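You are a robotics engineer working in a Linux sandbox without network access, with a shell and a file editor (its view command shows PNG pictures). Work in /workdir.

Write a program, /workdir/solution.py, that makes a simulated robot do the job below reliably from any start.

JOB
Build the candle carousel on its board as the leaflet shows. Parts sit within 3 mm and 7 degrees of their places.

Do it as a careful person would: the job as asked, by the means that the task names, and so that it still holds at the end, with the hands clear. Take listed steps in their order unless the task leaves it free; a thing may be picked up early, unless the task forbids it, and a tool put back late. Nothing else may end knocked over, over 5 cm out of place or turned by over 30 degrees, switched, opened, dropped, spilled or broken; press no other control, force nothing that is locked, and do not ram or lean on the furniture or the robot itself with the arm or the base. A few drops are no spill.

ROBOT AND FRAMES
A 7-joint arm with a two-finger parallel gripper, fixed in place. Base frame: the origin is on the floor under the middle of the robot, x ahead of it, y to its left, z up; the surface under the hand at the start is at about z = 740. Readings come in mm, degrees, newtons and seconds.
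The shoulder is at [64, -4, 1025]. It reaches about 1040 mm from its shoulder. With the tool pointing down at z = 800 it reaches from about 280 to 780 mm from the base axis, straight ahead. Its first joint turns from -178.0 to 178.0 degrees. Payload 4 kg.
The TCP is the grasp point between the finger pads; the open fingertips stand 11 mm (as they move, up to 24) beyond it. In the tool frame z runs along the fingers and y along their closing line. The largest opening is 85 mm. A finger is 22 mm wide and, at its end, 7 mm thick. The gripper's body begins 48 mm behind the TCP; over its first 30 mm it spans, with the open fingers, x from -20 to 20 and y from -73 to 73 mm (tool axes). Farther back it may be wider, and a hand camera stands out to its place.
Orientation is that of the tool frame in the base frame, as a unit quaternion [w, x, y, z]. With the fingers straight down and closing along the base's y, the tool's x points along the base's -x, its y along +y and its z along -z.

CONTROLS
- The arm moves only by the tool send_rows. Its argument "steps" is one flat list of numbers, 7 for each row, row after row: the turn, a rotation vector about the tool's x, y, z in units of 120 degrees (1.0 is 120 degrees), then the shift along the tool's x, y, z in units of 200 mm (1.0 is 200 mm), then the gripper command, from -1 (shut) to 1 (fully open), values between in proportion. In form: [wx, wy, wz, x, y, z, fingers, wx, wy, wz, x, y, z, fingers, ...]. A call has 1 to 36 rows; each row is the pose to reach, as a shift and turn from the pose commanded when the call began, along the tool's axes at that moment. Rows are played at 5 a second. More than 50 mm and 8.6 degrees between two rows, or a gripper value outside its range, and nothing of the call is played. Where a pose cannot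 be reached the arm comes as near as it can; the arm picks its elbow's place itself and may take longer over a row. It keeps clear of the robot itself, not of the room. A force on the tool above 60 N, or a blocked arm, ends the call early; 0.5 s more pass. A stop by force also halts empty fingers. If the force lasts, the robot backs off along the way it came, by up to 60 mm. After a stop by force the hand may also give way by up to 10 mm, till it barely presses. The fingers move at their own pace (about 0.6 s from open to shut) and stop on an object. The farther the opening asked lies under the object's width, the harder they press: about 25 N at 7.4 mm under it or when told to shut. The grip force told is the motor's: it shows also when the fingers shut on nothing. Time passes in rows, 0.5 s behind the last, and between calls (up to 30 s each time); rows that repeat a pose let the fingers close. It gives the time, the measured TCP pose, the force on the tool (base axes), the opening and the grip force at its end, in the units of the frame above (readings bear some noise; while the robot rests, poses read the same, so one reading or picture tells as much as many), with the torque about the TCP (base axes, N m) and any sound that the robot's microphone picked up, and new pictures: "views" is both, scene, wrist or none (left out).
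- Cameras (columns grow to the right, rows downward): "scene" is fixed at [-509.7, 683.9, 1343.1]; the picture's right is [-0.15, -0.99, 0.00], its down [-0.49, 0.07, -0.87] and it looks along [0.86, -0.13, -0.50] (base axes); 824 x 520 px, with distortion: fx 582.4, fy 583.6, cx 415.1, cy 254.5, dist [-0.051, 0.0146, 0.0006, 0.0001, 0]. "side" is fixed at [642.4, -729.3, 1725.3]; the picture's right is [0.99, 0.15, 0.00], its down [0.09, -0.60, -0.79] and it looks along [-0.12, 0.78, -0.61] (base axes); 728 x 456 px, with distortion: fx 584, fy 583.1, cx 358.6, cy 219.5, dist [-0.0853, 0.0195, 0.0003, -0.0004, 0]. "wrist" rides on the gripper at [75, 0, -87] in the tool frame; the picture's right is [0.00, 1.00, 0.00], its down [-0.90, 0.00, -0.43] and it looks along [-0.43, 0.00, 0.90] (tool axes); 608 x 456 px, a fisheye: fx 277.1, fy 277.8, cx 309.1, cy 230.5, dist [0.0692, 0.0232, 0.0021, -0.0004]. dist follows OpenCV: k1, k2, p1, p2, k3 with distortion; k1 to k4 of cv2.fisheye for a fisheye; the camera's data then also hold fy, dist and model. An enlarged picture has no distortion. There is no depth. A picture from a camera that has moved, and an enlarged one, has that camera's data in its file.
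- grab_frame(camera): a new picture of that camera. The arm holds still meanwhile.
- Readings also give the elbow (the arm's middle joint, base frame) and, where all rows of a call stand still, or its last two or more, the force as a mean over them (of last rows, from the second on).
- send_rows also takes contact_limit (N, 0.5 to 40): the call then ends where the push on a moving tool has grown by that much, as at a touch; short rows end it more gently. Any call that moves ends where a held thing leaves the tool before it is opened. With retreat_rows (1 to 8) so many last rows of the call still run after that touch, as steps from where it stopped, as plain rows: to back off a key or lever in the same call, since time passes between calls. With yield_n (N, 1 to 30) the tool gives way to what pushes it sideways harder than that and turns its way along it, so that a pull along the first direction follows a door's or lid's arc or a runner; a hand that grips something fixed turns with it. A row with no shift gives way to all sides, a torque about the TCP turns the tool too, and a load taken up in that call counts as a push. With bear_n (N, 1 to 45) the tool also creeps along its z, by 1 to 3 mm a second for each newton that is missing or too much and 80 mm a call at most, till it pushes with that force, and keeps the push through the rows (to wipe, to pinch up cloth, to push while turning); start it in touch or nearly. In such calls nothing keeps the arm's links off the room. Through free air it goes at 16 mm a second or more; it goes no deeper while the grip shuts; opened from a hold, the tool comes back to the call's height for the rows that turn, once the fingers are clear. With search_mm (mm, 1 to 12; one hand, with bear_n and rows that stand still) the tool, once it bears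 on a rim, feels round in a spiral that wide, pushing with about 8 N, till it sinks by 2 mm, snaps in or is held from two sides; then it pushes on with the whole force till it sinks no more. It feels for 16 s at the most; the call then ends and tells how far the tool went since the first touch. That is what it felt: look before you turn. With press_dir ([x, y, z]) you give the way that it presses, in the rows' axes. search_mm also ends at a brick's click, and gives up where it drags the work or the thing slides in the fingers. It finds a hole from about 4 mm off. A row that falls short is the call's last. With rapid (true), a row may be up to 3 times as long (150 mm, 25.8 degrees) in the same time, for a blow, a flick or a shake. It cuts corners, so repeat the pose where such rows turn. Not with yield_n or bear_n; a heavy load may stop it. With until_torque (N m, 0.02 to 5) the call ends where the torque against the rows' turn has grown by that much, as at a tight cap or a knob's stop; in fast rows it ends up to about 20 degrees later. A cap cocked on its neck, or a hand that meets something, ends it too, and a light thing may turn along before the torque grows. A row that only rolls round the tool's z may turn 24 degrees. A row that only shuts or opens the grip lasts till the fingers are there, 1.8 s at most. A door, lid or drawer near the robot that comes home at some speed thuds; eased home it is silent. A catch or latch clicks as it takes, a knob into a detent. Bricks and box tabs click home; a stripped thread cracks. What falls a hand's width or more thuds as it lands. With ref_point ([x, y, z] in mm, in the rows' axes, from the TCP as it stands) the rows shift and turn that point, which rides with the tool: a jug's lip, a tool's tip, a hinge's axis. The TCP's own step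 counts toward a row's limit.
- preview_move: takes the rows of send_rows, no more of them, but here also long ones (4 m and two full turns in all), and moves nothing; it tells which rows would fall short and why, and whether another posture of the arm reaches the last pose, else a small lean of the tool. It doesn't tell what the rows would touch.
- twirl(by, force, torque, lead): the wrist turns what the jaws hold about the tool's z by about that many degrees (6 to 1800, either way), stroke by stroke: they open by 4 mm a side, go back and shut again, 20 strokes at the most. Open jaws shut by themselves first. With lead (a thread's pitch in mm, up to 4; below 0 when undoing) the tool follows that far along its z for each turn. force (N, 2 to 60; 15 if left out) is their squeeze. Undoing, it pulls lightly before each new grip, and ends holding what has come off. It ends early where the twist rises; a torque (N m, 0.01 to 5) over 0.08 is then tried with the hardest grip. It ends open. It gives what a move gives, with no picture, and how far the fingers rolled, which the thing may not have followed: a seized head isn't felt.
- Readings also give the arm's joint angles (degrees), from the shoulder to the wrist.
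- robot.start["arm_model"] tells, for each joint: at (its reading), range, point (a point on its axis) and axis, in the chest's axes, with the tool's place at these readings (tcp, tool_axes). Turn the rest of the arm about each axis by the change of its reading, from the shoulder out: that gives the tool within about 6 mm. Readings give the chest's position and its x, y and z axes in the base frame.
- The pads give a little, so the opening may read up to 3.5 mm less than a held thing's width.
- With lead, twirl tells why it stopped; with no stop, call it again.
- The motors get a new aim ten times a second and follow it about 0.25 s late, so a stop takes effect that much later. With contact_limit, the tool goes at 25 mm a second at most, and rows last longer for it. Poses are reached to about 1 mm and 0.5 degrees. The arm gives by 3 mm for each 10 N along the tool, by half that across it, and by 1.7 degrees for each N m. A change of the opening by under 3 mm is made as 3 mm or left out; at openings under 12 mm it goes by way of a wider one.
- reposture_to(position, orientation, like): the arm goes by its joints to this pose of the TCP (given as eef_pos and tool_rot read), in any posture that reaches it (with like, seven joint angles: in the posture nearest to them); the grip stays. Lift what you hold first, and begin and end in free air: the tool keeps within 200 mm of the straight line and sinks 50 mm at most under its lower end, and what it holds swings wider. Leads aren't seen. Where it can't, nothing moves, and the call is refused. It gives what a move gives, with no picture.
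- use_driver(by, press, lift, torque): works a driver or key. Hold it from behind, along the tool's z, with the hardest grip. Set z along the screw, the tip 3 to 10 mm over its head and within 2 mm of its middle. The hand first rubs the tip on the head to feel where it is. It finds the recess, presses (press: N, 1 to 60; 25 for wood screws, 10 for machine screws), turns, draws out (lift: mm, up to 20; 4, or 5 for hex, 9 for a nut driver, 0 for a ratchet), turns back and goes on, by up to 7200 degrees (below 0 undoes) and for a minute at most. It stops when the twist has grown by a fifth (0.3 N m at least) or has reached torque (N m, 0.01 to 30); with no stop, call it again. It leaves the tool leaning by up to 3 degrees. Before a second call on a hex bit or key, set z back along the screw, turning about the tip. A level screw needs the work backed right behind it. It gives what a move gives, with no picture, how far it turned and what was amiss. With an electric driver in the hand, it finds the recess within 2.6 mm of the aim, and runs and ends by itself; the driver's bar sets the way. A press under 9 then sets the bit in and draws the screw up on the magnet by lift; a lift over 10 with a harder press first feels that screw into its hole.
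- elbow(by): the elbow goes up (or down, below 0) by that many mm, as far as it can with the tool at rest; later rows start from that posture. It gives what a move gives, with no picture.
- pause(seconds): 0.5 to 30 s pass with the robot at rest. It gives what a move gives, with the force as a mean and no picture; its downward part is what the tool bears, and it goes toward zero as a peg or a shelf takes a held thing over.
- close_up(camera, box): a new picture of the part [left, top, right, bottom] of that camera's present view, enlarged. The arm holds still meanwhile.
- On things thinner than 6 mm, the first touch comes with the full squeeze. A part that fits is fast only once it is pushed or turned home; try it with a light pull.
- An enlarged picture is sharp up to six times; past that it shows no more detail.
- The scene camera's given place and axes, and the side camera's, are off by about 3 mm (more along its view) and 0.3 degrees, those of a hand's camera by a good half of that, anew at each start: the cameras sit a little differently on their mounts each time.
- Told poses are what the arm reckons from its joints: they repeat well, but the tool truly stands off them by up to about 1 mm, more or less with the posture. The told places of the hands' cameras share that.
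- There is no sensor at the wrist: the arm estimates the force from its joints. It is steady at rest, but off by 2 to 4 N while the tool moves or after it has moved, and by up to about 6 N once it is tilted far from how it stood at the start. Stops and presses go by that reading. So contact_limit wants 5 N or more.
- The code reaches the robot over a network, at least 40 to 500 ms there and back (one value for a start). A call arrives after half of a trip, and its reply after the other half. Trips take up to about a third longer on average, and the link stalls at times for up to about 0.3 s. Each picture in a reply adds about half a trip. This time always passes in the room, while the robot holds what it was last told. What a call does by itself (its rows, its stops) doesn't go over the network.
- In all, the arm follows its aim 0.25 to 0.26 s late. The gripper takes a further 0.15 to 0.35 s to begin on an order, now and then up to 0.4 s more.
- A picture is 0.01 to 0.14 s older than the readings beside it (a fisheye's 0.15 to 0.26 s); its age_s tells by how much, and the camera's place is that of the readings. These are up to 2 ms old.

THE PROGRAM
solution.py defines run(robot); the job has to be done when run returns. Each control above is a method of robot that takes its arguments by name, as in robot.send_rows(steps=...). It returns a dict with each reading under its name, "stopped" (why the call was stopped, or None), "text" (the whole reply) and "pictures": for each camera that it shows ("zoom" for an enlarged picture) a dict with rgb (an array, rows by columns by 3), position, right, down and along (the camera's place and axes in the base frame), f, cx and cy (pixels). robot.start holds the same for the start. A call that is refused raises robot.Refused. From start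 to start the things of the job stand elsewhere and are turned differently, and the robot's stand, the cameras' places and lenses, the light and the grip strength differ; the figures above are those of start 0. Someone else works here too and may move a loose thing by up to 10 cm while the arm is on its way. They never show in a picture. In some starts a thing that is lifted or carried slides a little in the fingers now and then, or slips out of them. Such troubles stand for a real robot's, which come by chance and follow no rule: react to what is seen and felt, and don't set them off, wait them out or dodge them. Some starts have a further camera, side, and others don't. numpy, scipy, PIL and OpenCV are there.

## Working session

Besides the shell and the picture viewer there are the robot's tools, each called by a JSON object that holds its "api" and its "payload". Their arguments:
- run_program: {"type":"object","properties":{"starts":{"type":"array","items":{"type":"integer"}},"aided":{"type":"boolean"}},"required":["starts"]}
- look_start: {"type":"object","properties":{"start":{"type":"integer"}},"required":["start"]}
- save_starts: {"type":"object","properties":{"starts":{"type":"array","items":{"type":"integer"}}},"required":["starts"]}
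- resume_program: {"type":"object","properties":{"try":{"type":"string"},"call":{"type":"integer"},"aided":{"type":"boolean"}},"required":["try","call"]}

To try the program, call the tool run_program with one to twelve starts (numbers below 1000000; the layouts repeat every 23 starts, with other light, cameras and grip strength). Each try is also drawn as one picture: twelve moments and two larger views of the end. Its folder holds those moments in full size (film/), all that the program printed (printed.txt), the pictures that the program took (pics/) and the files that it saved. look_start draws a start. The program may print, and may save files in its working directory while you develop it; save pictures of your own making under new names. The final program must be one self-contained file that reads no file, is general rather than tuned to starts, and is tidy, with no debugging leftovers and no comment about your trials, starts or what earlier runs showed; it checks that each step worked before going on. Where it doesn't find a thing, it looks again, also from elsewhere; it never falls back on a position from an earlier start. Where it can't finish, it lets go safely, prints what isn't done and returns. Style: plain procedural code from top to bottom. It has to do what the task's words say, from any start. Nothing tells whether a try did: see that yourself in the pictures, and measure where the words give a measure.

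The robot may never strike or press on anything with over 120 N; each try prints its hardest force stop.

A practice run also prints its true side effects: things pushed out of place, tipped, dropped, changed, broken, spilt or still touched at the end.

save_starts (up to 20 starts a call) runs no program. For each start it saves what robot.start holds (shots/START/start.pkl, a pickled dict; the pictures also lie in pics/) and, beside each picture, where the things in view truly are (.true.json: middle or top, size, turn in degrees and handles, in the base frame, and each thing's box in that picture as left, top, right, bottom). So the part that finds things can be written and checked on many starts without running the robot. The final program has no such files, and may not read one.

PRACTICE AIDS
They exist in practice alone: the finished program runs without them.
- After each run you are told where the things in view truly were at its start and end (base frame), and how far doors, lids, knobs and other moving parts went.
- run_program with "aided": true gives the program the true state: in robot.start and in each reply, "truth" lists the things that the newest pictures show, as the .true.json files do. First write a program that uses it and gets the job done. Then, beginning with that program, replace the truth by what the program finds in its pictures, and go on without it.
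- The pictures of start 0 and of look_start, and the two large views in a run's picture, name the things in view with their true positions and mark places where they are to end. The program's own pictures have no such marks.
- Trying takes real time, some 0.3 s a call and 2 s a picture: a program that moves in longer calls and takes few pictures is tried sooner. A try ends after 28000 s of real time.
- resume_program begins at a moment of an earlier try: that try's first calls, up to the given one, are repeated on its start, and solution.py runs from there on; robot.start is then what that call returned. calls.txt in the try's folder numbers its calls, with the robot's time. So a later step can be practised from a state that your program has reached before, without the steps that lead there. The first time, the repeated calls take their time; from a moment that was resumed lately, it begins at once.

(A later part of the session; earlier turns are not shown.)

```bash
cd /workdir && cat src/d_vision.py
```

```text
# ---------------------------------------------------------------- pictures

def make_view(picture, tool, opening):
    R = Rotation.from_matrix(np.array([picture["right"], picture["down"], picture["along"]]).T).as_matrix()
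    rgb = np.ascontiguousarray(picture["rgb"])
    view = dict(told=pose(R, picture["position"]), tool=tool, opening=opening, levels=[rgb], maps={},
                f=np.array([picture["f"], picture.get("fy") or picture["f"]], float),
                centre=np.array([picture["cx"], picture["cy"]], float), size=np.array(rgb.shape[1::-1]),
                bend=picture["dist"] if picture.get("model") == "fisheye" else None)
    for _ in range(3):
        view["levels"].append(cv2.pyrDown(view["levels"][-1]))
    return view


def camera(view):
    return view["told"] @ S["mount"]


def project(view, points):
    Y = apply(inverse(camera(view)), points)
    if view["bend"] is None:
        return Y[..., :2] / np.maximum(Y[..., 2:], 1.0) * view["f"] + view["centre"]
    r = np.hypot(Y[..., 0], Y[..., 1]) + 1e-9
    a = np.minimum(np.arctan2(r, Y[..., 2]), 1.5)
    k1, k2, k3, k4 = view["bend"]
    b = a * a
    return Y[..., :2] * (a * (1 + b * (k1 + b * (k2 + b * (k3 + b * k4)))) / r)[..., None] * view["f"] + view["centre"]


def sight_lines(view, pixels):
    p = (np.asarray(pixels, float) - view["centre"]) / view["f"]
    if view["bend"] is None:
        return unit(np.c_[p, np.ones(len(p))]) @ camera(view)[:3, :3].T
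    grid = np.linspace(0, 1.5, 300)
    r = np.linalg.norm(p, axis=1)
    a = np.interp(r, grid * np.polyval([*view["bend"][::-1], 1], grid * grid), grid)
    return np.c_[unit(p) * np.sin(a)[:, None], np.cos(a)] @ camera(view)[:3, :3].T


def on_level(view, pixels, z):
    eye, rays = camera(view)[:3, 3], sight_lines(view, pixels)
    return eye + rays * ((z - eye[2]) / np.minimum(rays[:, 2], -0.05))[:, None]


def in_frame(view, pixels, margin=4):
    inside = ((pixels > margin) & (pixels < view["size"] - 1 - margin)).all(-1)
    if view["bend"] is not None:
        inside &= np.linalg.norm(pixels - view["centre"], axis=-1) < 315
    return inside


def behind_hand(view, points):
    if view["tool"] is None:
        return np.zeros(len(points), bool)
    boxes = hand_boxes(view["opening"])[:6] + [-1, 1, -1, 1, -1, 1]
    boxes = np.vstack([boxes, boxes * [1, 1, -1, -1, 1, 1]])
    back = inverse(view["tool"])
    eye = apply(back, camera(view)[:3, 3])
    rays = (apply(back, points) - eye)[:, None] + 1e-9
    a, b = (boxes[:, ::2] - eye) / rays, (boxes[:, 1::2] - eye) / rays
    enter, leave = np.minimum(a, b).max(2), np.maximum(a, b).min(2)
    return ((enter < leave) & (enter > 0) & (enter < 1)).any(1)


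def behind_things(view, points, things):
    hidden = np.zeros(len(points), bool)
    for thing in things:
        shape, back = thing["kind"]["shape"], inverse(thing["T"])
        eye = apply(back, camera(view)[:3, 3])
        rays = apply(back, points) - eye
        near = np.linalg.norm(np.cross(unit(rays), shape["middle"] - eye), axis=1) < shape["radius"]
        for solid in shape["solids"] if near.any() else []:
            hidden[near] |= ray_entry(solid, eye, rays[near]) < 1 - 2.0 / np.linalg.norm(rays[near], axis=1)
    return hidden


def in_sight(view, points, things=()):
    return in_frame(view, project(view, points)) & ~behind_hand(view, points) & ~behind_things(view, points, things)


def likeness(rgb, paint):
    """From 0 to 1, how well colours (rows x columns x 3) pass for a paint, or for one paint a row."""
    hsv = cv2.cvtColor(rgb.astype(np.float32) / S["grey"], cv2.COLOR_RGB2HSV)
    hue, saturation, value = wrap(hsv[..., 0] - 120) + 120, hsv[..., 1], hsv[..., 2]
    paint = np.reshape(paint, (-1, 1))
    low, high, fade, drift, least, chroma = np.moveaxis(PAINTS[paint], -1, 0)
    hue = hue - drift * (saturation - 0.6)
    like = (np.clip(np.minimum(hue - low, high - hue) / fade + 1, 0, 1)
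            * np.clip((saturation / least - 0.6) / 0.4, 0, 1) * np.clip((saturation * value / chroma - 0.6) / 0.4, 0, 1))
    like = np.where(paint == METAL, np.clip((0.35 - saturation) / 0.15, 0, 1), like)
    return np.where(paint == WHITE, np.clip((value * (1 - 1.5 * saturation) - 0.75) / 0.65, 0, 1), like)


def darkness(rgb):
    """1 where colours are too dark to tell their paint, 0 where they are not."""
    return np.clip((34 - rgb.max(-1)) / 14, 0, 1)


def paint_map(view, paint):
    if paint not in view["maps"]:
        like = likeness(cv2.GaussianBlur(view["levels"][0], (0, 0), 0.7), paint)
        view["maps"][paint] = cv2.GaussianBlur((255 * like).astype(np.uint8), (0, 0), 1.0)
    return view["maps"][paint]


def read_map(view, paint, pixels):
    p = np.clip(np.rint(pixels).astype(int), 0, view["size"] - 1)
    return paint_map(view, paint)[p[..., 1], p[..., 0]] / np.float32(255)


# ---------------------------------------------------------------- fitting a shape to pictures

def seen_outline(kind, T, view, things, most):
    rows = outline_points(kind["shape"], apply(inverse(T), camera(view)[:3, 3]), most)
    return rows[in_sight(view, apply(T, rows[:, :3]), things)] if len(rows) else rows


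def find_edges(view, T, rows, reach):
    """Looks for the edge that belongs to each outline point, up to reach (mm) either side of it.
    Gives the points, their outward directions, the edges' offsets in mm, a trust and mm per pixel."""
    X, N = apply(T, rows[:, :3]), rows[:, 3:6] @ T[:3, :3].T
    u = project(view, X)
    n = project(view, X + 0.02 * N) - u
    size = 0.02 / np.linalg.norm(n, axis=1)
    n = unit(n)
    span = max(reach / np.median(size), 2.5)
    level = int(np.clip(np.log2(span / 5), 0, 3))
    count = int(min(np.ceil(2 * span / 2 ** level), 40))
    t = 0.5 * np.arange(-count - 6, count + 7)
    rgb = np.zeros((len(u), len(t), 3), np.float32)
    for aside in (-1.2, 0, 1.2):
        P = ((u / 2 ** level + aside * n[:, ::-1] * [1, -1])[:, None] + n[:, None] * t[:, None]).astype(np.float32)
        rgb += cv2.remap(view["levels"][level], P[..., 0], P[..., 1], cv2.INTER_LINEAR, borderMode=cv2.BORDER_REPLICATE)
    rgb /= 3
    paint, inner = rows[:, 6].astype(int)[:, None], rows[:, 7:8]
    step = (rgb[:, 8:-4] - rgb[:, 4:-8]) / np.sqrt(rgb[:, 6:-6].mean(2, keepdims=True) + 40)
    rise = step.mean(2)
    strength = np.sqrt(rise ** 2 + 3 * step.var(2))
    like = ndimage.uniform_filter1d(likeness(rgb, paint), 3, axis=1)
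    inside, outside = np.maximum(like, 0.7 * darkness(rgb))[:, 1:-11], like[:, 11:-1]
    fitting = np.maximum(0.1 + 0.9 * inside, 0.25 * (paint == BROWN)) * (1 - 0.75 * outside * (1 - inner))
    fitting = np.where(paint == WHITE, np.where(inside > outside + 0.03, 1.0, 0.35), fitting)
    fitting = np.where(paint == METAL, 0.15, fitting)
    fitting = np.where(paint == HOLE, np.where(rise > 0, 0.8, 0.1), fitting)
    peak = (strength >= np.roll(strength, 1, 1)) & (strength >= np.roll(strength, -1, 1))
    peak[:, [0, -1]] = False
    t = t[6:-6]
    worth = peak * fitting * strength / (strength + 1.0)
    k = (worth * np.exp(-0.7 * (t / t[-1]) ** 2)).argmax(1).clip(1, len(t) - 2)
    i = np.arange(len(u))
    a, b, c = strength[i, k - 1], strength[i, k], strength[i, k + 1]
    offset = (t[k] + 0.5 * np.clip(0.5 * (a - c) / (a - 2 * b + c - 1e-9), -1, 1)) * 2 ** level * size
    return X, N, offset, worth[i, k] * in_frame(view, u), size


def solve_step(J, offsets, trust, scale, stiffness, pull):
    """Robust least squares: J x = offsets, with x drawn toward pull."""
    x = np.zeros(J.shape[1])
    for soft in (2.0, 1.4, 1.0, 1.0, 1.0):
        weight = trust / (1 + ((offsets - J @ x) / (soft * scale)) ** 2) ** 2
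        x = np.linalg.solve(J.T @ (J * weight[:, None]) + np.diag(stiffness), J.T @ (weight * offsets) + stiffness * pull)
    return x


def nudged(T, pivot, x):
    return shift(*(pivot + x[:3])) @ pose(spin(np.radians(x[3:6]))) @ shift(*-pivot) @ T


def fit(kind, T, views, things=(), reach=5.0, give=(6, 6, 6, 10, 10, 10), play=0.4, most=160, about=None):
    """Moves a pose until the part's outline lies on the edges in the views. give: how far the
    pose is free to move (mm, and degrees about the part's middle or the given point); play: how far
    each view's own place may be off. Gives the pose and the share of the outline that was found."""
    first, middle = T, kind["shape"]["middle"] if about is None else apply(inverse(T), about)
    stiffness = 1 / np.r_[give, np.full(3 * len(views), play), 0.1] ** 2
    drift, share = np.zeros((len(views), 3)), 0.0
    finest = min(np.linalg.norm(camera(v)[:3, 3] - apply(T, middle)) / v["f"][0] for v in views)
    last = min(reach, max(3 * finest, 0.6))
    for turn_number, r in enumerate(np.geomspace(reach, last, 6).tolist() + [last]):
        if turn_number % 2 == 0:
            outlines = [seen_outline(kind, T, v, things, most) for v in views]
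        if sum(map(len, outlines)) < 12:
            return T, 0.0
        pivot, terms = apply(T, middle), []
        for k, (view, rows) in enumerate(zip(views, outlines)):
            if len(rows):
                X, N, offset, trust, size = find_edges(view, moved(T, drift[k]), rows, r)
                J = np.zeros((len(X), len(stiffness)))
                J[:, :3], J[:, 3:6], J[:, 6 + 3 * k:9 + 3 * k] = N, np.radians(np.cross(X - pivot, N)), N
                J[:, -1] = rows[:, 6] != HOLE
                terms.append((J, offset, trust, size, rows[:, 6], rows[:, 7], np.full(len(X), 400 / len(X))))
        J, offset, trust, size, paint, inner, cap = map(np.concatenate, zip(*terms))
        scale = np.maximum(0.35 * r, np.hypot(size, 0.15))
        pull = np.r_[apply(first, middle) - pivot, np.degrees(rotvec(first[:3, :3] @ T[:3, :3].T)), -drift.ravel(), 0]
        x = solve_step(J, offset, trust * (1 - 0.5 * inner) * np.minimum(scale ** -2, cap), scale, stiffness, pull)
        T, drift = nudged(T, pivot, x), drift + x[6:-1].reshape(-1, 3)
        found = (np.abs(offset - J @ x) < np.hypot(1.2 * size, 0.25)) * np.clip(trust / 0.3, 0, 1)
        counts = np.where(paint == METAL, 0.1, 1 - inner)
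        share = found @ counts / (counts.sum() + 4)
    return T, share


def filled(kind, T, views, things=(), unseen=1.0):
    """The share of the part's own paint that shows where it should; unseen where the views don't tell."""
    skin = kind["shape"]["skin"]
    skin = skin[skin[:, 6] == kind["paint"]]
    skin = skin[::len(skin) // 150 + 1]
    X, total, area = apply(T, skin[:, :3]), 3.0 * unseen, 3.0
    for view in views:
        facing = np.einsum("ij,ij->i", skin[:, 3:6] @ T[:3, :3].T, unit(camera(view)[:3, 3] - X))
        facing = facing * (facing > 0.3) * in_sight(view, X, things)
        pixels = np.clip(project(view, X).round().astype(int), 0, view["size"] - 1)
        rgb = view["levels"][0][pixels[None, :, 1], pixels[None, :, 0]].astype(np.float32)
        facing = facing * (1 - 0.85 * darkness(rgb)[0])
        if kind["paint"] == WHITE and view["bend"] is None:
            rgb = rgb * np.clip(255 / np.percentile(view["levels"][3].min(2) + 1.0, 97), 1, 1.6)
        total += facing @ np.minimum(1.4 * likeness(rgb, kind["paint"])[0], 1)
        area += facing.sum()
    return total / area


def turned_to_marks(kind, T, views, things=()):
    """The turn about its own axis at which a part's holes lie on the darkest spots."""
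    edges = kind["shape"]["edges"]
    rims = edges[(edges[:, 12] == HOLE) & (edges[:, 6:9] @ T[2, :3] > 0.5)]
    if not len(rims):
        return T
    inside, outside = rims[:, :3] - 1.5 * rims[:, 9:12], rims[:, :3] + 2.5 * rims[:, 9:12]
    angles = np.arange(-180 / kind["count"], 180 / kind["count"], 3 if kind["round"] else 45)
    turns, scores = [T @ turn("z", a) for a in angles], -np.abs(angles) / 100
    for view in views:
        light = np.log(view["levels"][0].max(2) + 20.0)
        points = np.array([[apply(A, ring) for ring in (inside, outside)] for A in turns])
        seen = in_sight(view, points.reshape(-1, 3), things).reshape(len(turns), 2, -1).all(1)
        p = np.clip(project(view, points).round().astype(int), 0, view["size"] - 1)
        values = light[p[..., 1], p[..., 0]]
        scores += (np.clip(values[:, 1] - values[:, 0], -0.6, 0.6) * seen).sum(1)
    return turns[scores.argmax()]


# ---------------------------------------------------------------- searching pictures for parts

def template(kind, eye):
    """Outline points in the part's own paint and their outward directions, roughly as seen from eye."""
    key = tuple(np.rint(unit(eye - kind["shape"]["middle"]) * 4).astype(int))
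    if key not in kind["outlines"]:
        rows = outline_points(kind["shape"], kind["shape"]["middle"] + 280 * unit(np.add(key, 0.01)), 120)
        rows = rows[(rows[:, 6] == kind["paint"]) & (rows[:, 7] == 0)]
        if len(rows) < 12:
            rows = np.c_[np.tile(kind["shape"]["middle"], (12, 1)), np.zeros((12, 5))]
        kind["outlines"][key] = rows[np.linspace(0, len(rows), 48, endpoint=False).astype(int), :6]
    return kind["outlines"][key]


def either_side(view, kind, poses, rows):
    """Pixels just inside and just outside the outline, for many poses at once."""
    X = rows[..., :3] @ poses[:, :3, :3].transpose(0, 2, 1) + poses[:, None, :3, 3]
    u = project(view, X)
    n = unit(project(view, X + rows[..., 3:6] @ poses[:, :3, :3].transpose(0, 2, 1)) - u)
    return u - 2.2 * n, u + 3.0 * n


def contrast(kind, inside, outside):
    gain = 5 if kind["paint"] == WHITE else 1.5
    return np.clip(gain * (inside - outside), -0.3, 1) * np.minimum(2 * inside, 1) * 0.75 + 0.25 * inside


def search_turns(kind, any_way):
    """Ways in which a loose part commonly lies, or may lie at all, about a point in its paint,
    with that point's height over the support."""
    shape = kind["shape"]
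    skin = shape["skin"][shape["skin"][:, 6] == kind["paint"], :3]
    anchor = np.array([60, 0, 6]) if kind["name"] == "vane" else skin.mean(0)
    turns, heights = [], []
    for rest in kind["rests"]:
        if not any_way and min(angle(rest[2, :3], up) for up in kind["ups"]) > 15:
            continue
        span = np.linalg.norm(apply(rest, shape["corners"] - anchor)[:, :2], axis=1).max()
        if kind["round"] and abs(rest[2, 2]) > 0.99:
            leans = [(0, 0)] + [(a, yaw) for a in (18, 36) for yaw in range(0, 360, 40) if shape["radius"] < 55]
            ways = [turn("z", yaw) @ turn("y", a) @ rest for a, yaw in leans]
        else:
            whole = {"base": 45, "beam": 180}.get(kind["name"], 360)
            ways = [turn("z", yaw) @ rest for yaw in np.arange(0, whole, min(230 / span, 20))]
        turns += [T @ shift(*-anchor) for T in ways]
        heights += [-apply(rest, shape["corners"] - anchor)[:, 2].min()] * len(ways)
    return np.array(turns), np.array(heights)


def sightings(kind, view, allowed, level, any_way):
    """Rough poses, each with a score, of what looks like the part in one view.
    allowed tells which points of the plane z = level are to be searched."""
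    if any_way not in kind["turns"]:
        kind["turns"][any_way] = search_turns(kind, any_way)
    turns, heights = kind["turns"][any_way]
    like, eye = paint_map(view, kind["paint"]), camera(view)[:3, 3]
    flat = np.pad(like, 400).ravel()
    spacing = 4 if kind["paint"] == WHITE else 3
    pixels = np.argwhere(like[::spacing, ::spacing] > 130)[:, ::-1] * spacing
    points = on_level(view, pixels, level + 10)
    pixels = pixels[allowed(points) & in_sight(view, points)] if len(pixels) else pixels
    tiles = pixels // 36 @ [1, 100]
    found = []
    for tile in np.unique(tiles):
        seeds = pixels[tiles == tile]
        if len(seeds) < 3:
            continue
        middle = seeds.mean(0, keepdims=True)
        poses = turns.copy()
        poses[:, :3, 3] += on_level(view, middle, level + heights)
        eyes = np.einsum("kji,kj->ki", poses[:, :3, :3], eye - poses[:, :3, 3])
        rows = np.array([template(kind, e) for e in eyes])
        inside, outside = (np.rint(np.clip(p - middle, -399, 399)).astype(np.int32) @ np.int32([1, like.shape[1] + 800])
                           for p in either_side(view, kind, poses, rows))
        at = ((seeds + 400) @ [1, like.shape[1] + 800]).astype(np.int32)
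        rough = flat[at[:, None, None] + inside[:, ::4]].sum(2, np.int16)
        rough -= flat[at[:, None, None] + outside[:, ::4]].sum(2, np.int16) // 2
        i, k = np.unravel_index(np.argsort(-rough, axis=None)[:500], rough.shape)
        scores = contrast(kind, flat[at[i, None] + inside[k]] / 255, flat[at[i, None] + outside[k]] / 255).mean(1)
        for best in np.argsort(-scores)[:40:4]:
            if scores[best] > 0.4:
                place = on_level(view, seeds[i[best], None], level + heights[k[best]])[0]
                found.append((scores[best], moved(turns[k[best]], place), view))
    return found


def settle(kind, T, views, things, along):
    """Random search near a rough pose for the best contrast in all views; along is the line of
    sight on which it was found."""
    chance = np.random.default_rng(1)
    middle, best = kind["shape"]["middle"], 0.0
    for spread in (1.0, 0.6, 0.35):
        poses = np.repeat(T[None], 200, 0)
        pivot = apply(T, middle)
        R = Rotation.from_rotvec(chance.normal(size=(200, 3)) * spread * [0.16, 0.16, 0.05]).as_matrix()
        by = (chance.normal(size=(200, 3)) * 1.5 + chance.normal(size=(200, 1)) * 10 * along) * spread
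        R[:20] = np.eye(3)
        by[:20] = np.linspace(-27, 30, 20)[:, None] * along * spread
        poses[:, :3, :3] = R @ T[:3, :3]
        poses[:, :3, 3] = pivot + by - poses[:, :3, :3] @ middle
        total, count = np.zeros(200), 8
        for view in views:
            rows = template(kind, apply(inverse(T), camera(view)[:3, 3]))
            rows = rows[in_sight(view, apply(T, rows[:, :3]), things)]
            inside, outside = (read_map(view, kind["paint"], p) for p in either_side(view, kind, poses, rows))
            total, count = total + contrast(kind, inside, outside).sum(1), count + len(rows)
        T, best = poses[total.argmax()], total.max() / count
    return T, best


def middle_of(thing):
    return apply(thing["T"], thing["kind"]["shape"]["middle"])


def gap(kind, A, B):
    """How far the part's body lies apart in two poses, whichever way round a round part is."""
    shape = kind["shape"]
    if kind["round"]:
        ends = shape["middle"] + np.outer([-1, 1], UP) * shape["radius"] * 0.8
        return np.linalg.norm(apply(A, ends) - apply(B, ends), axis=1).max()
    corners = shape["corners"][::4]
    return min(np.linalg.norm(apply(A, corners) - apply(B @ twin, corners), axis=1).max() for twin in kind["twins"])


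def doubles(thing, other, views):
    """Whether a part lies in another one, or shows in the very same place in all the views."""
    skin, shape = thing["kind"]["shape"]["skin"], other["kind"]["shape"]
    X = apply(thing["T"], skin[::len(skin) // 100 + 1, :3])
    points = apply(inverse(other["T"]), X)
    if np.linalg.norm(points - shape["middle"], axis=1).min() > shape["radius"] + 30:
        return False
    if np.mean(np.min([depth_outside(s, points) for s in shape["solids"]], axis=0) < 2.0) > 0.35:
        return True
    return thing["kind"]["paint"] == other["kind"]["paint"] and all(
        behind_things(v, X + 60 * unit(X - camera(v)[:3, 3]), [other]).mean() > 0.7 for v in views)


def best_views(views, point, count=3):
    near = [v for v in views if in_sight(v, point[None])[0] and unit(camera(v)[:3, 3] - point)[2] > 0.55]
    return sorted(near, key=lambda v: np.linalg.norm(camera(v)[:3, 3] - point))[:count]


def judged(kind, T, views, things, reach=5.0):
    """A part fitted from a rough pose, with its score."""
    T, share = fit(kind, T, views, things, reach, most=90)
    if kind["count"] > 2 and share > 0.3:
        T, share = fit(kind, turned_to_marks(kind, T, views, things), views, things, 3.0, most=90)
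    return dict(kind=kind, T=T, score=share * min(filled(kind, T, views, things) / 0.8, 1), seat=None, tries=0)


def detect(kind, views, things, allowed, level, floor, guesses=(), any_way=False):
    """All that passes for the part in the views and is none of the known things, best first.
    level: about how high its support lies. floor: gives the height of the ground under points."""
    rough = []
    for view in views:
        def its_own(points, view=view):
            distances = [np.linalg.norm(points - camera(v)[:3, 3], axis=1) + 999 * ~in_sight(v, points) for v in views]
            mine = np.linalg.norm(points - camera(view)[:3, 3], axis=1)
            unknown = ~behind_things(view, points - 30 * unit(camera(view)[:3, 3] - points),
                                     [t for t in things if t["kind"]["paint"] == kind["paint"]])
            return allowed(points) & unknown & (mine < 1.08 * np.min(distances, axis=0))
        rough += sightings(kind, view, its_own, level, any_way)
    rough = [(2.0, T, None) for T in guesses] + sorted(rough, key=lambda r: -r[0])
    tried, found = [], []
    for score, T, view in rough:
        middle = apply(T, kind["shape"]["middle"])
        near = best_views(views, middle)
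        crowd = [t for t in found if np.linalg.norm(middle_of(t) - middle) < 25]
        if (not near or len(tried) > 70 + len(guesses) or len(crowd) > 3 or any(t["score"] > 0.9 for t in crowd)
                or any(gap(kind, T, other) < 9 for other in tried)):
            continue
        tried.append(T)
        if view is not None:
            T, score = settle(kind, T, near, things, unit(camera(view)[:3, 3] - middle))
        if score > 0.42:
            found.append(judged(kind, T, near, things))
        log("   try", kind["name"], middle.round(), round(score, 2), round(found[-1]["score"], 2) if score > 0.42 else "")  # DBG
    kept = []
    for thing in sorted(found, key=lambda t: -t["score"]):
        near, points = best_views(views, middle_of(thing)), apply(thing["T"], kind["cloud"])
        if (thing["score"] > 0.4 and (points[:, 2] - floor(points)).min() > -14
                and not any(doubles(thing, other, near) for other in kept + list(things))):
            kept.append(thing)
    return kept


def calibrate(base, views):
    """Fits the base's pose and the hand camera's true place on its mount together, from views of
    the base with the hand turned in different ways. Gives the share of the outline that fits."""
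    stiffness = 1 / np.r_[9, 9, 9, 0.05, 0.05, 3, 1.5, 1.5, 1.5, 0.2, 0.2, 0.2, np.full(3 * len(views), 0.35)] ** 2
    drift = np.zeros((len(views), 3))
    for reach in (7, 5, 4, 3, 2, 1.4, 1, 0.8, 0.8):
        T, terms = base["T"], []
        for k, view in enumerate(views):
            X, N, offset, trust, size = find_edges(view, moved(T, drift[k]), seen_outline(base["kind"], T, view, (), 400), reach)
            sideways = N @ camera(view)[:3, :3]
            J = np.zeros((len(X), len(stiffness)))
            J[:, :3], J[:, 3:6], J[:, 12 + 3 * k:15 + 3 * k] = N, np.radians(np.cross(X - T[:3, 3], N)), N
            J[:, 6:9], J[:, 9:12] = -sideways, -np.radians(np.cross(apply(inverse(camera(view)), X), sideways))
            terms.append((J, offset, trust, size))
        J, offset, trust, size = map(np.concatenate, zip(*terms))
        scale = np.maximum(0.35 * reach, np.hypot(size, 0.15))
        pull = -np.r_[0, 0, 0, np.degrees(rotvec(swing(UP, T[:3, 2])))[:2], 0, S["mount"][:3, 3],
                      np.degrees(rotvec(S["mount"][:3, :3])), drift.ravel()]
        x = solve_step(J, offset, 0.3 * trust / scale ** 2, scale, stiffness, pull)
        base["T"], drift = nudged(T, T[:3, 3], x), drift + x[12:].reshape(-1, 3)
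        S["mount"] = S["mount"] @ pose(spin(np.radians(x[9:12])), x[6:9])
    return np.mean(np.abs(offset - J @ x) < 0.5)
```

```bash
cd /workdir && cat src/a_math.py src/b_shape.py src/c_parts.py; cat dev/drop.py dev/dbg.py
```

```text
"""Builds the candle carousel: finds each part by fitting its shape to the hand camera's pictures,
plans a clear grip, measures the part in the fingers, sets it in by feel and checks the result."""
import itertools

import cv2
import numpy as np
from scipy import ndimage
from scipy.spatial import ConvexHull, cKDTree
from scipy.spatial.transform import Rotation

cv2.setNumThreads(1)
UP = np.array([0.0, 0.0, 1.0])


# ---------------------------------------------------------------- poses (4 x 4, mm and degrees)

def unit(v):
    v = np.asarray(v, float)
    return v / (np.linalg.norm(v, axis=-1, keepdims=True) + 1e-12)


def pose(R=np.eye(3), p=(0, 0, 0)):
    T = np.eye(4)
    T[:3, :3], T[:3, 3] = R, p
    return T


def shift(x, y, z):
    return pose(p=(x, y, z))


def spin(vector):
    """Rotation matrix of a rotation vector in radians."""
    return cv2.Rodrigues(np.asarray(vector, float).reshape(3, 1))[0]


def turn(axis, degrees):
    return pose(spin(np.eye(3)["xyz".index(axis)] * np.radians(degrees)))


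def rotvec(R):
    return Rotation.from_matrix(R).as_rotvec()


def inverse(T):
    return pose(T[:3, :3].T, -T[:3, :3].T @ T[:3, 3])


def apply(T, points):
    return np.asarray(points, float) @ T[:3, :3].T + T[:3, 3]


def moved(T, by):
    T = T.copy()
    T[..., :3, 3] += by
    return T


def angle(a, b):
    return np.degrees(np.arccos(np.clip(unit(a) @ unit(b), -1, 1)))


def apart(A, B):
    """Distance and angle between two poses."""
    cosine = (np.trace(A[:3, :3].T @ B[:3, :3]) - 1) / 2
    return np.linalg.norm(A[:3, 3] - B[:3, 3]), np.degrees(np.arccos(np.clip(cosine, -1, 1)))


def between(A, B, share):
    R = A[:3, :3] @ spin(rotvec(A[:3, :3].T @ B[:3, :3]) * share)
    return pose(R, A[:3, 3] + (B[:3, 3] - A[:3, 3]) * share)


def swing(a, b):
    """The shortest rotation that takes direction a to direction b."""
    axis = np.cross(unit(a), unit(b))
    if np.linalg.norm(axis) < 1e-6:
        axis = np.cross(a, [0.6, 0.8, 0.013])
    return spin(unit(axis) * np.radians(angle(a, b)))


def heading(v):
    return np.degrees(np.arctan2(v[1], v[0]))


def wrap(degrees, period=360):
    return (degrees + period / 2) % period - period / 2


# ---------------------------------------------------------------- shapes made of convex solids

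def circle(radius, z, x=0.0, y=0.0, count=None):
    count = count or (24 if radius < 8 else 48)
    a = np.arange(count) * 2 * np.pi / count
    radius = radius * 2 / (1 + np.cos(np.pi / count))
    return np.c_[x + radius * np.cos(a), y + radius * np.sin(a), np.full(count, float(z))]


def lathe(*profile):
    """Corner points of a turned convex piece, from its (radius, height) pairs."""
    count = 24 if max(r for r, _ in profile) < 8 else 48
    return np.vstack([circle(r, z, count=count) for r, z in profile])


def block(x0, x1, y0, y1, z0, z1):
    return np.array([(x, y, z) for x in (x0, x1) for y in (y0, y1) for z in (z0, z1)], float)


def prism(outline, z0, z1):
    return np.array([(x, y, z) for x, y in outline for z in (z0, z1)], float)


def line_points(a, b, spacing):
    count = max(1, int(round(np.linalg.norm(b - a) / spacing)))
    return a + (b - a) * ((np.arange(count) + 0.5) / count)[:, None]


def face_points(corners, spacing):
    """Points spread over a triangle, in rows along its longest side."""
    k = np.argmax([np.linalg.norm(corners[i - 1] - corners[i - 2]) for i in range(3)])
    tip, a, b = corners[k], corners[k - 1], corners[k - 2]
    height = np.linalg.norm(np.cross(tip - a, unit(b - a)))
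    rows = max(1, int(np.ceil(height / spacing)))
    return np.vstack([line_points(a + (tip - a) * s, b + (tip - b) * s, spacing)
                      for s in (np.arange(rows) + 0.3) / rows])


def thinned(points, cell):
    """Indices of one point for each occupied cell of a grid."""
    return np.unique(np.floor(points / cell + 0.37).astype(int), axis=0, return_index=True)[1]


def make_shape(pieces, marks=(), spacing=1.5):
    """pieces: (paint, corner points) of convex solids. marks: (paint, outline, normal) of flat
    figures on them, such as holes. Gives the solids, their edges and points on the skin."""
    solids, edges, skin = [], [], []
    for index, (paint, points) in enumerate(pieces):
        hull = ConvexHull(points)
        normals = hull.equations[:, :3]
        planes = np.unique(hull.equations.round(4), axis=0)
        solids.append(dict(paint=paint, corners=points[hull.vertices], planes=planes))
        for i, corners in enumerate(hull.simplices):
            for p in face_points(points[corners], 2.0 * spacing / 1.5):
                skin.append([*p, *normals[i], paint, index])
            for k, j in enumerate(hull.neighbors[i]):
                if j > i and normals[i] @ normals[j] < 0.99995:
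                    a, b = points[np.delete(corners, k)]
                    along = line_points(a, b, spacing)
                    length = np.linalg.norm(b - a) / len(along)
                    edges += [[*p, *unit(b - a), *normals[i], *normals[j], paint, index, length] for p in along]
    for paint, outline, normal in marks:
        for a, b in zip(outline, np.roll(outline, -1, axis=0)):
            out = unit(np.cross(b - a, normal))
            out *= np.sign(out @ (a - outline.mean(0)))
            along = line_points(a, b, spacing * 0.6)
            length = 1.5 * np.linalg.norm(b - a) / len(along)
            edges += [[*p, *unit(b - a), *normal, *out, paint, -1, length] for p in along]
    skin, edges = np.array(skin), np.array(edges)
    small_rings = (np.abs(edges[:, 5]) < 0.3) & (edges[:, 13] >= 0) & (np.hypot(edges[:, 0], edges[:, 1]) < 4.3)
    edges[small_rings, 14] *= 8 / np.hypot(edges[small_rings, 0], edges[small_rings, 1]).clip(1.3)
    bare = np.ones(len(skin), bool)
    for index, s in enumerate(solids):
        bare &= (skin[:, 7] == index) | (depth_outside(s, skin[:, :3] + 0.2 * skin[:, 3:6]) > 0)
    skin = skin[bare]
    skin = skin[thinned(skin[:, :3], 2.0 * spacing / 1.5)]
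    corners = np.vstack([s["corners"] for s in solids])
    middle = (corners.min(0) + corners.max(0)) / 2
    return dict(solids=solids, edges=edges, skin=skin, corners=corners, middle=middle,
                radius=np.linalg.norm(corners - middle, axis=1).max(),
                cloud=np.vstack([skin[:, :3], corners[thinned(corners, 1.5)]]))


def mounted(shape, riders):
    """The edges of a shape's holes and of the riders (shape, pose) near its axis, as one shape."""
    solids, edges = list(shape["solids"]), [shape["edges"][shape["edges"][:, 12] == HOLE]]
    for rider, T in riders:
        e = rider["edges"].copy()
        e[:, :3] = apply(T, e[:, :3])
        e[:, 3:12] = (e[:, 3:12].reshape(-1, 3) @ T[:3, :3].T).reshape(-1, 9)
        e[:, 13] += len(solids)
        edges.append(e[np.hypot(e[:, 0], e[:, 1]) < 62])
        solids += [dict(s, planes=s["planes"] @ inverse(T)) for s in rider["solids"]]
    return dict(shape, solids=solids, edges=np.vstack(edges))


def depth_outside(solid, points):
    return (points @ solid["planes"][:, :3].T + solid["planes"][:, 3]).max(1)


def ray_entry(solid, eye, rays):
    """Share of each ray from the eye at which it enters the solid; infinite where it misses."""
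    planes = solid["planes"]
    rate = rays @ planes[:, :3].T
    with np.errstate(divide="ignore", invalid="ignore"):
        share = -(planes[:, :3] @ eye + planes[:, 3]) / rate
    enter = np.where(rate < 0, share, -np.inf).max(1)
    leave = np.where(rate > 0, share, np.inf).min(1)
    return np.where((enter < leave) & (leave > 0), enter, np.inf)


def outline_points(shape, eye, most):
    """Edge points seen from the eye (shape's frame): rows of place, outward direction, paint and
    a flag that tells whether more of the same paint lies behind them."""
    e = shape["edges"]
    sight = eye - e[:, :3]
    first = np.einsum("ij,ij->i", sight, e[:, 6:9])
    second = np.einsum("ij,ij->i", sight, e[:, 9:12])
    mark = e[:, 13] < 0
    steep = np.where(e[:, 12] == RED, 0.1, 0.45) * np.linalg.norm(eye - shape["middle"])
    e = e[np.where(mark, first > steep, first * second < 0)]
    if not len(e):
        return np.zeros((0, 8))
    run = np.cumsum(e[:, 14])
    e = e[np.unique(np.searchsorted(run, np.linspace(0, run[-1], 2 * most, endpoint=False)))]
    mark = e[:, 13] < 0
    sight = eye - e[:, :3]
    out = unit(np.cross(e[:, 3:6], sight))
    side = np.where(mark[:, None], e[:, 9:12], e[:, 6:9] + e[:, 9:12])
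    out *= np.sign(np.einsum("ij,ij->i", out, side))[:, None]
    rays = 0.25 * out * ~mark[:, None] - sight
    slack = np.where(mark, 5.0, 0.3) / np.linalg.norm(sight, axis=1)
    hidden, inner = np.zeros(len(e), bool), np.zeros(len(e), bool)
    for index, s in enumerate(shape["solids"]):
        share = np.where(e[:, 13] == index, np.inf, ray_entry(s, eye, rays))
        hidden |= share < 1 - slack
        inner |= np.isfinite(share) & (e[:, 12] == s["paint"]) & ~mark
    rows = np.c_[e[:, :3], out, e[:, 12], inner][~hidden]
    return rows[np.linspace(0, len(rows) - 1, most).astype(int)] if len(rows) > most else rows


# ---------------------------------------------------------------- the kit and the hand

RED, GREEN, WOOD, BROWN, TEAL, BLUE, METAL, WHITE, HOLE = range(9)
PAINTS = np.array([  # hue from, to, fading over; its drift with saturation; least saturation; least chroma
    [-8, 6, 4, 20, 0.30, 0.08], [100, 162, 12, 0, 0.30, 0.05], [28, 57, 3, -15, 0.15, 0.20],
    [8, 25, 4, 0, 0.13, 0.06], [170, 197, 8, 0, 0.18, 0.08], [203, 222, 6, 0, 0.12, 0.05]]
    + 3 * [[0, 0, 1, 0, 1, 1]], np.float32)
BOARD = (380.0, 164.0)
BOARD_TOP, TABLE_TOP = -18.0, -30.0
RACKS = [(150, 320, 101, 131, 4), (150, 320, 19, 45, -6), (278, 328, -97, -47, -2), (-372, -105, 24, 46, -2),
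         (95, 104, -13, 13, -8), (-104, -95, -13, 13, -8), (-13, 13, 95, 104, -8), (-13, 13, -104, -95, -8)]
X_AXIS, Y_AXIS = np.eye(3)[:2]
S = {}


def hole(radius, z, x=0.0, y=0.0, side=1):
    return HOLE, circle(radius, z, x, y), side * UP


def tip_reach(width):
    """How far the fingertips stand beyond the TCP at this opening."""
    return np.sqrt(57.15 ** 2 - (width / 2 - 4.9) ** 2) - 32.5


def hand_boxes(width):
    """Boxes (x, y, z ranges) round the half of the hand on the tool's +y; the camera comes last."""
    h, t = width / 2, tip_reach(width)
    return np.array([
        (-11, 11, h, h + 7, t - 38, t), (-7.5, 7.5, h, h + 13.5, t - 38, t - 5),
        (-15, 15, h, h + 17, t - 58, t - 37), (-15, 15, h + 10, h + 32, t - 62, t - 43),
        (-20, 20, h, 52 + 0.27 * width, -50, t - 50), (-20, 20, 0, 62 + 0.15 * width, -100, -48),
        (-39, 39, 0, 43, -170, -98), (-48, 48, 0, 48, -350, -170), (-55, -29, 0, 18, -121, -82),
        (35, 79, 0, 46, -168, -134), (38, 98, 0, 18, -125, -82)], float)


def resting_turns(kind):
    """Rotations in which the part lies steady on a flat top."""
    corners = kind["shape"]["corners"] - kind["weight"]
    found = [UP] if kind["name"] == "tree" else []
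    for up in -unit(np.unique(ConvexHull(corners).equations[:, :3].round(4), axis=0)):
        near = circle(0.1, 1, count=24) @ swing(UP, up).T
        if kind["round"]:
            up = np.array([np.hypot(up[0], up[1]), 0, up[2]])
            near = np.array([turn("y", a)[:3, :3] @ up for a in (-5, 5)])
        heights = -(unit(np.vstack([up, near])) @ corners.T).min(1)
        if heights.argmin() == 0 and all(angle(up, twin[:3, :3] @ other) > 12 for other in found for twin in kind["twins"]):
            found.append(up)
    return [pose(swing(up, UP)) for up in found]


def patch(width, axis, x=(0, 0), y=(0, 0), z=(0, 0), cost=0.0):
    """A place to grip: the points where the pads touch, seen along the closing axis."""
    points = np.stack(np.meshgrid(*[np.linspace(a, b, int(b - a) + 1) for a, b in (x, y, z)]), -1)
    return dict(width=width, axis=axis, points=points.reshape(-1, 3), cost=cost)


def describe(name, paint, pieces, marks=(), twins=1, weight=(0, 0, 0), **more):
    """twins: in how many turns about its z the part looks the same; 0 for any."""
    kind = dict(name=name, paint=paint, shape=make_shape(pieces, marks), round=twins not in (1, 2), count=twins,
                twins=[turn("z", 360 * k / max(twins, 1)) for k in range(max(twins, 1))],
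                weight=np.array(weight, float), outlines={}, turns={}, **more)
    cloud = kind["shape"]["cloud"]
    kind["cloud"] = cloud[thinned(cloud, 3.0)]
    if name == "beam":
        kind["twins"] += [T @ shift(0, 0, 11) @ turn("x", 180) for T in kind["twins"]]
    kind["rests"] = resting_turns(kind) if "holds" in more else [np.eye(4)]
    S["kinds"][name] = kind
    return kind


def describe_kit():
    """Shapes of the parts. number: how many the kit has. sink: how deep a part goes into its seat.
    ups: which way is up in the part as it commonly lies. squeeze: how far the fingers may shut on
    a soft part. The base's origin is the middle of its top."""
    S["kinds"] = {}
    corner = 94.8 / np.cos(np.pi / 8)
    octagon = [(corner * np.cos(a), corner * np.sin(a)) for a in np.radians(22.5 + 45 * np.arange(8))]
    describe("base", BROWN, [(BROWN, prism(octagon, -18, 0))],
             [hole(8.35, -1), hole(5.2, -1, 66), hole(5.2, -1, -66)]
             + [(METAL, circle(19.6, -1, x, y), UP) for x in (-50, 50) for y in (-50, 50)], 2, ups=[UP])
    describe("racks", TEAL, [(TEAL, block(*r[:4], BOARD_TOP, r[4])) for r in RACKS])

    slot = np.array([(16, -2.55, 14.2), (26, -2.55, 14.2), (26, 2.55, 14.2), (16, 2.55, 14.2)])
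    describe("hub", RED, [(RED, lathe((29.7, 0), (29.7, 16))), (RED, lathe((9, 16), (9, 35.5), (3.2, 39))),
                          (RED, lathe((3.2, 39), (5.7, 45), (0.8, 52)))],
             [(HOLE, apply(turn("z", a), slot), UP) for a in range(0, 360, 60)], 6, (0, 0, 10),
             holds=[patch(18, Y_AXIS, z=(19, 35.5)), patch(59.4, Y_AXIS, z=(1, 15), cost=1.5)],
             number=1, sink=26, ups=[UP])
    describe("post", RED, [(WOOD, lathe((4.2, 0), (5, 1), (5, 13))), (RED, lathe((8.9, 13), (8.9, 21.5), (7.2, 25))),
                           (RED, lathe((7.2, 25), (7.9, 30), (7.9, 111), (7.2, 116))),
                           (RED, lathe((7.2, 116), (8.9, 119.5), (8.9, 128))),
                           (WOOD, lathe((4, 128), (4, 140.8), (3.2, 142)))], twins=0, weight=(0, 0, 70),
             holds=[patch(17.8, Y_AXIS, z=(119.5, 128)), patch(15.8, Y_AXIS, z=(80, 102), cost=0.3)],
             number=2, sink=13, ups=[X_AXIS])
    skin = describe("tealight", RED, [(METAL, lathe((18.9, 0), (18.9, 18)))], [(RED, circle(18.2, 17.9), UP)],
                    0, (0, 0, 9), holds=[patch(37.8, Y_AXIS, z=(0, 18))], number=4, sink=6, ups=[UP],
                    squeeze=2.5)["shape"]["skin"]
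    skin[skin[:, 5] > 0.9, 6] = RED
    describe("tree", GREEN, [(WOOD, lathe((2.2, 0), (3, 0.8), (3, 8))), (WOOD, lathe((7, 8), (7, 16))),
                             (GREEN, lathe((13.35, 16), (13.35, 21.2), (7.5, 33.7))),
                             (GREEN, lathe((11.3, 33.7), (11.3, 39.3), (5.2, 51.4))),
                             (GREEN, lathe((8.8, 51.4), (8.8, 58.1), (0.7, 74)))], twins=0, weight=(0, 0, 34),
             holds=[patch(22.6, Y_AXIS, z=(33.7, 39.3)), patch(26.7, Y_AXIS, z=(16, 21.2), cost=0.3),
                    patch(17.6, Y_AXIS, z=(51.4, 58.1), cost=1.0)],
             number=3, sink=8, ups=[UP, X_AXIS])
    describe("turntable", WHITE, [(WOOD, lathe((7, 0), (8, 1), (8, 14.6))), (WHITE, lathe((45.7, 14.6), (45.7, 25))),
                                  (WHITE, lathe((10, 25), (10, 47)))],
             [hole(3.2, 24.1, *(turn("z", a)[:2, 0] * 30.8)) for a in (0, 120, 240)]
             + [hole(3.1, 45.2), (WHITE, circle(45.7, 25), UP)], 3, (0, 0, 20),
             holds=[patch(20, Y_AXIS, z=(28, 46)), patch(16, Y_AXIS, z=(1, 12), cost=1.5),
                    patch(10.4, UP, x=(30, 44), y=(-7, 7), z=(19.8, 19.8), cost=2.5)],
             number=1, sink=10, ups=[UP])
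    outline = [(a * x, b * y) for a in (1, -1) for b in (1, -1) for x, y in ((81.7, 6), (75.7, 12))]
    describe("beam", BROWN, [(BROWN, prism(outline, 0, 11))],
             [hole(r, 5.5 + side * z, x, side=side) for side in (1, -1)
              for r, z, x in ((4.5, 4, 66), (4.5, 4, -66), (3.35, 4.5, 0))], 2, (0, 0, 5.5),
             holds=[patch(24, Y_AXIS, x=(x - 9, x + 9), z=(1, 10), cost=abs(x) / 40) for x in (0, -20, 20, -40, 40)]
             + [patch(11, UP, x=(-9, 9), y=(-11, 11), z=(5.5, 5.5), cost=1.5)], number=1, sink=14, ups=[UP])
    describe("spindle", WOOD, [(WOOD, lathe((1.25, 0), (2.75, 3), (2.75, 120))),
                               (WOOD, lathe((5, 120), (7.5, 124), (7.5, 138))),
                               (WOOD, lathe((7.5, 138), (19, 144), (19, 148))),
                               (WOOD, lathe((4, 148), (4, 172.5), (3.1, 174)))], twins=0, weight=(0, 0, 95),
             holds=[patch(8, Y_AXIS, z=(153, 172))]
             + [patch(5.5, Y_AXIS, z=(z - 10, z + 10), cost=(130 - z) / 60) for z in (100, 75, 50, 25)],
             number=1, sink=109, ups=[X_AXIS])
    half = [(22, 5.55), (89.5, 19.8), (93, 19.3), (96.7, 16.4), (100.5, 8.1), (102.2, 0)]
    blade = apply(shift(0, 0, 5.9) @ turn("x", 30), prism(half + [(x, -y) for x, y in half[:-1]], -0.9, 0.9))
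    peg = np.vstack([block(-4.5, 4.5, -2.3, 2.3, -13, 0), block(-3.8, 3.8, -1.6, 1.6, -14, -13)])
    describe("vane", WOOD, [(WOOD, block(-5, 28, -4.9, 4.9, 0, 12)), (WOOD, peg), (WOOD, blade)], weight=(38, 0, 5),
             holds=[patch(9.8, Y_AXIS, x=(-1, 17), z=(1, 11)), patch(12, UP, x=(10, 27), y=(-4, 4), z=(6, 6), cost=0.5)],
             number=6, sink=14, ups=[(0.1, -0.97, 0.2), (-0.13, -0.64, 0.76), (0, 0.3, -0.95)])
import random  # DBG
_play = play  # DBG
DROP = dict(rng=None, left=None, held=None, n=0)  # DBG
def play(poses, **options):  # DBG
    if DROP['rng'] is None: DROP['rng'] = random.Random(int(1000 * S['robot'].start['joint angles'][0] + S['mount'][0, 3] * 1e4) + DROP_SEED)  # DBG
    if S['held'] is not DROP['held']:  # DBG
        DROP['held'] = S['held']  # DBG
        DROP['left'] = DROP['rng'].randint(3, 40) if S['held'] and DROP['rng'].random() < DROP_P.get(S['held']['kind']['name'], 0.3) else None  # DBG
    if S['held'] and DROP['left'] is not None and 'contact_limit' not in options and S['width'] < S['hold']:  # DBG
        if DROP['left'] < len(poses):  # DBG
            k, width = DROP['left'], S['width']; DROP['left'] = None  # DBG
            if k: _play(poses[:k])  # DBG
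            T = S['tool'] @ S['grip']; DROP['n'] += 1  # DBG
            log('DROP', S['held']['kind']['name'], on_board(apply(T, S['held']['kind']['shape']['middle'])).round(), 'tilt', angle(T[:3, 2], UP), 't', S['reading']['time'])  # DBG
            S['width'] = min(85, S['hold'] + 8); _play([S['aim']] * 5)  # DBG
            S['width'] = width; _play([S['aim']] * 5)  # DBG
            return False  # DBG
        DROP['left'] -= len(poses)  # DBG
    return _play(poses, **options)  # DBG
MOST_TROUBLES = 22  # DBG
DROP_SEED = 0  # DBG
DROP_P = dict(tealight=0.25, turntable=0.5, tree=0.3, post=0.35, beam=0.5, spindle=0.5, hub=0.5, vane=0.25)  # DBG
import time, pickle, os  # DBG
QUIET = ('time','eef_pos','tool_rot','wrist_force','mean force','moment','opening','grasp_force','joint angles','elbow','chest position','chest axes',"joints allow a turn about the tool's z of")  # DBG
np.set_printoptions(suppress=True, precision=2, linewidth=250)  # DBG
LOG = []  # DBG
def log(*a):  # DBG
    if not LOG: LOG.append(open('log.txt', 'w'))  # DBG
    print(*[round(float(x), 2) if isinstance(x, (float, np.floating)) else tuple(round(float(y), 2) for y in x) if isinstance(x, tuple) else x for x in a], file=LOG[0], flush=True)  # DBG
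KEPT = [0]  # DBG
def keep(tag, views, things):  # DBG
    os.makedirs('keep', exist_ok=True); KEPT[0] += 1  # DBG
    vs = [dict({k: v[k] for k in ('told','tool','opening','f','centre','size','bend')}, jpg=cv2.imencode('.jpg', v['levels'][0], [1, 96, cv2.IMWRITE_JPEG_SAMPLING_FACTOR, cv2.IMWRITE_JPEG_SAMPLING_FACTOR_444])[1]) for v in views]  # DBG
    ts = [dict(name=t['kind']['name'], T=t['T'], score=t.get('score', 1), seated=t.get('seat') is not None) for t in things]  # DBG
    pickle.dump(dict(tag=tag, views=vs, things=ts, mount=S['mount'], grey=S['grey'], base=S.get('board'), room=S['room'][::3], grip=S.get('grip'), arm=S['arm'], eye=S['eye'], aim=S['aim']), open(f'keep/{KEPT[0]:03d}_{tag}.pkl', 'wb'))  # DBG
    log('   kept', KEPT[0], tag)  # DBG
MOST_TROUBLES = 16  # DBG
```

```bash
cd /workdir && cat dev/lg2 dev/lg; cat dev/show.py | head -40; cat dev/state.py; for s in 27 39; do echo "== $s"; grep -nE "^(DROP|TROUBLE|found beam|=== seat beam|not in)" runs/014_start$s/log.txt | cut -c1-170 | tail -32; done
```

```text
#!/bin/bash
# lg2 RUN: lg without the routine lines
/workdir/dev/lg $1 | awk '
/turn share|scanned|lookout|^ peg/ {next}
/^last look/ && $7>0.7 && $5>0.7 {next}
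/^seated/ && $4>0.7 && $6>0.6 && $2!="hub" {next}
/^built/ && $4>0.7 && $2!="hub" {next}
{print}' | cut -c1-165
#!/bin/bash
# lg RUN [pattern]: filtered log with kept indices joined on
awk '/^   kept/{printf " #%s", $2; next} /^reading|aim error|^   try|^travel|^found|lined up/{next} {printf "\n%s", $0}' /workdir/runs/$1/log.txt | sed 's/  */ /g; s/\[ /[/g' | cut -c1-190
# usage: show.py run idx... -> v/s.png
import sys,glob
exec(open('/workdir/dev/lib.py').read())
np.set_printoptions(suppress=True,precision=2,linewidth=250)
def kit():
    import os
    describe_kit(); return S['kinds']
K=kit()
def load(run,i):
    D=pickle.load(open(glob.glob(f'/workdir/runs/{run}/keep/{int(i):03d}_*')[0],'rb'))
    S['mount'],S['grey']=D['mount'],D['grey']
    vs=[]
    for v in D['views']:
        v=dict(v,levels=[cv2.imdecode(v['jpg'],1)],maps={})
        for _ in range(3): v['levels'].append(cv2.pyrDown(v['levels'][-1]))
        vs.append(v)
    D['views']=vs; D['things']=[dict(t,kind=K[t['name']],seat=None,tries=0) for t in D['things']]
    return D
if __name__=='__main__' and sys.argv[0].endswith('show.py'):
    ims=[]; run=sys.argv[1]; f=1; cols=3
    for a in sys.argv[2:]:
        if a.startswith('f='): f=float(a[2:]); continue
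        if a.startswith('c='): cols=int(a[2:]); continue
        if '_start' in a: run=a; continue
        raw=a.endswith('r'); D=load(run,a.rstrip('r'))
        for v in D['views']:
            im=draw(v,[] if raw else [t for t in D['things'] if t['name']!='racks'])
            cv2.putText(im,f"{run[4:]} {a} {D['tag']}",(4,14),0,.5,(0,255,255),1,cv2.LINE_AA); ims.append(im)
    sheet(ims,'/workdir/v/s.png',min(cols,len(ims)),f)
exec(open('/workdir/dev/show.py').read().split("if __name__")[0])
for f in ('e_arm','f_plan','g_look','h_act'): exec(compile(open(f'/workdir/src/{f}.py').read(),f,'exec'))
exec(open('/workdir/dev/why.py').read())
def keep(*a): pass
def restore(run,i):
    D=load(run,i)
    corners = np.array([(x * BOARD[0], y * BOARD[1], BOARD_TOP) for x, y in ((1, 1), (-1, 1), (-1, -1), (1, -1))])
    S.update(board=D['base'],room=D['room'],arm=D['arm'],eye=D['eye'],aim=D['aim'],tool=D['aim'],grip=D['grip'],held=None,things=D['things'],width=40.,reading=dict(opening=40.),lost=[],blocked=[],shunned=[],surveys=0,unsure=False,
      rim=np.vstack([line_points(a, b, 4.0) for a, b in zip(corners, np.roll(corners, 1, axis=0))]))
    S['base']=next((t for t in D['things'] if t['name']=='base'),None); S['seats']=list_seats()
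    return D
def reseat(tol=12):
    """assigns the restored seated things to seats (by nearest pose)"""
    for t in S['things']:
        if t['name']=='base' : t['seat']=None
    for seat in S['seats']:
        if carrier(seat) is None: continue
        g=goal_of(seat); c=[t for t in S['things'] if t['kind'] is seat['kind'] and t['seat'] is None and np.linalg.norm(t['T'][:3,3]-g[:3,3])<tol]
        if c: seat['thing']=c[0]; c[0]['seat']=seat
== 27
205:found beam False [(array([ 160., -119.,  -12.]), np.float64(0.97))]
926:DROP post [-66.   0.  86.] tilt 0.24 t 518.9
931:TROUBLE the post has slipped out of the fingers
1063:=== seat beam go 1 t 596.0 cpu 94.95
1086:DROP beam [ 160. -119.   19.] tilt 2.32 t 619.7
1091:TROUBLE the beam has slipped out of the fingers
1130:found beam True [(array([ 162., -120.,  -12.]), np.float64(0.98))]
1179:=== seat beam go 2 t 659.2 cpu 120.5
1210:DROP beam [  1.   0. 150.] tilt 0.14 t 701.3
1215:TROUBLE the beam has slipped out of the fingers
1242:found beam True [(array([132., -29.,   1.]), np.float64(0.67)), (array([145.,  -7.,  -1.]), np.float64(0.56))]
1326:=== seat beam go 3 t 770.7 cpu 141.94
1336:found beam True []
1338:TROUBLE the beam is not where it was seen
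1368:found beam True []
1381:found beam True [(array([-111.,   17.,    1.]), np.float64(0.59))]
1383:=== seat beam go 4 t 790.8 cpu 145.0
1394:found beam True []
1396:TROUBLE the beam is not where it was seen
1417:found beam True []
1426:found beam True []
1461:found beam False []
1466:found beam True []
1468:=== seat beam go 5 t 848.4 cpu 151.6
1505:found beam False []
1512:found beam True []
1514:=== seat beam go 9 t 883.9 cpu 155.73
1550:found beam False []
1559:found beam True []
1561:=== seat beam go 13 t 918.4 cpu 160.21
1595:found beam False []
1599:found beam True []
== 39
156:found beam False [(array([186., -75., -12.]), np.float64(0.98))]
554:DROP turntable [140.  -6.  61.] tilt 0.11 t 291.0
559:TROUBLE the turntable has slipped out of the fingers
688:DROP tree [173. 242.  54.] tilt 95.67 t 388.8
693:TROUBLE the tree has slipped out of the fingers
826:DROP tree [ 27.  14. 106.] tilt 0.12 t 503.9
831:TROUBLE the tree has slipped out of the fingers
916:DROP tree [63. 15. 95.] tilt 0.14 t 574.9
921:TROUBLE the tree has slipped out of the fingers
1066:DROP tree [-27.  13. 149.] tilt 0.23 t 684.3
1071:TROUBLE the tree has slipped out of the fingers
1331:DROP post [ 72.  88. 167.] tilt 0.19 t 879.0
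1336:TROUBLE the post has slipped out of the fingers
1458:=== seat beam go 1 t 968.7 cpu 116.39
1487:DROP beam [ -1.  -1. 150.] tilt 0.11 t 1005.6
1492:TROUBLE the beam has slipped out of the fingers
1506:found beam True []
1509:found beam True []
1551:found beam False []
1559:found beam True []
1629:=== seat beam go 2 t 1106.9 cpu 145.57
1667:found beam False []
1673:found beam True []
1675:=== seat beam go 6 t 1151.5 cpu 149.81
1714:found beam False []
1719:found beam True []
1721:=== seat beam go 10 t 1192.8 cpu 153.81
1761:found beam False []
1762:found beam True []
1764:=== seat beam go 14 t 1236.8 cpu 157.67
1807:found beam False []
1812:found beam True []
```

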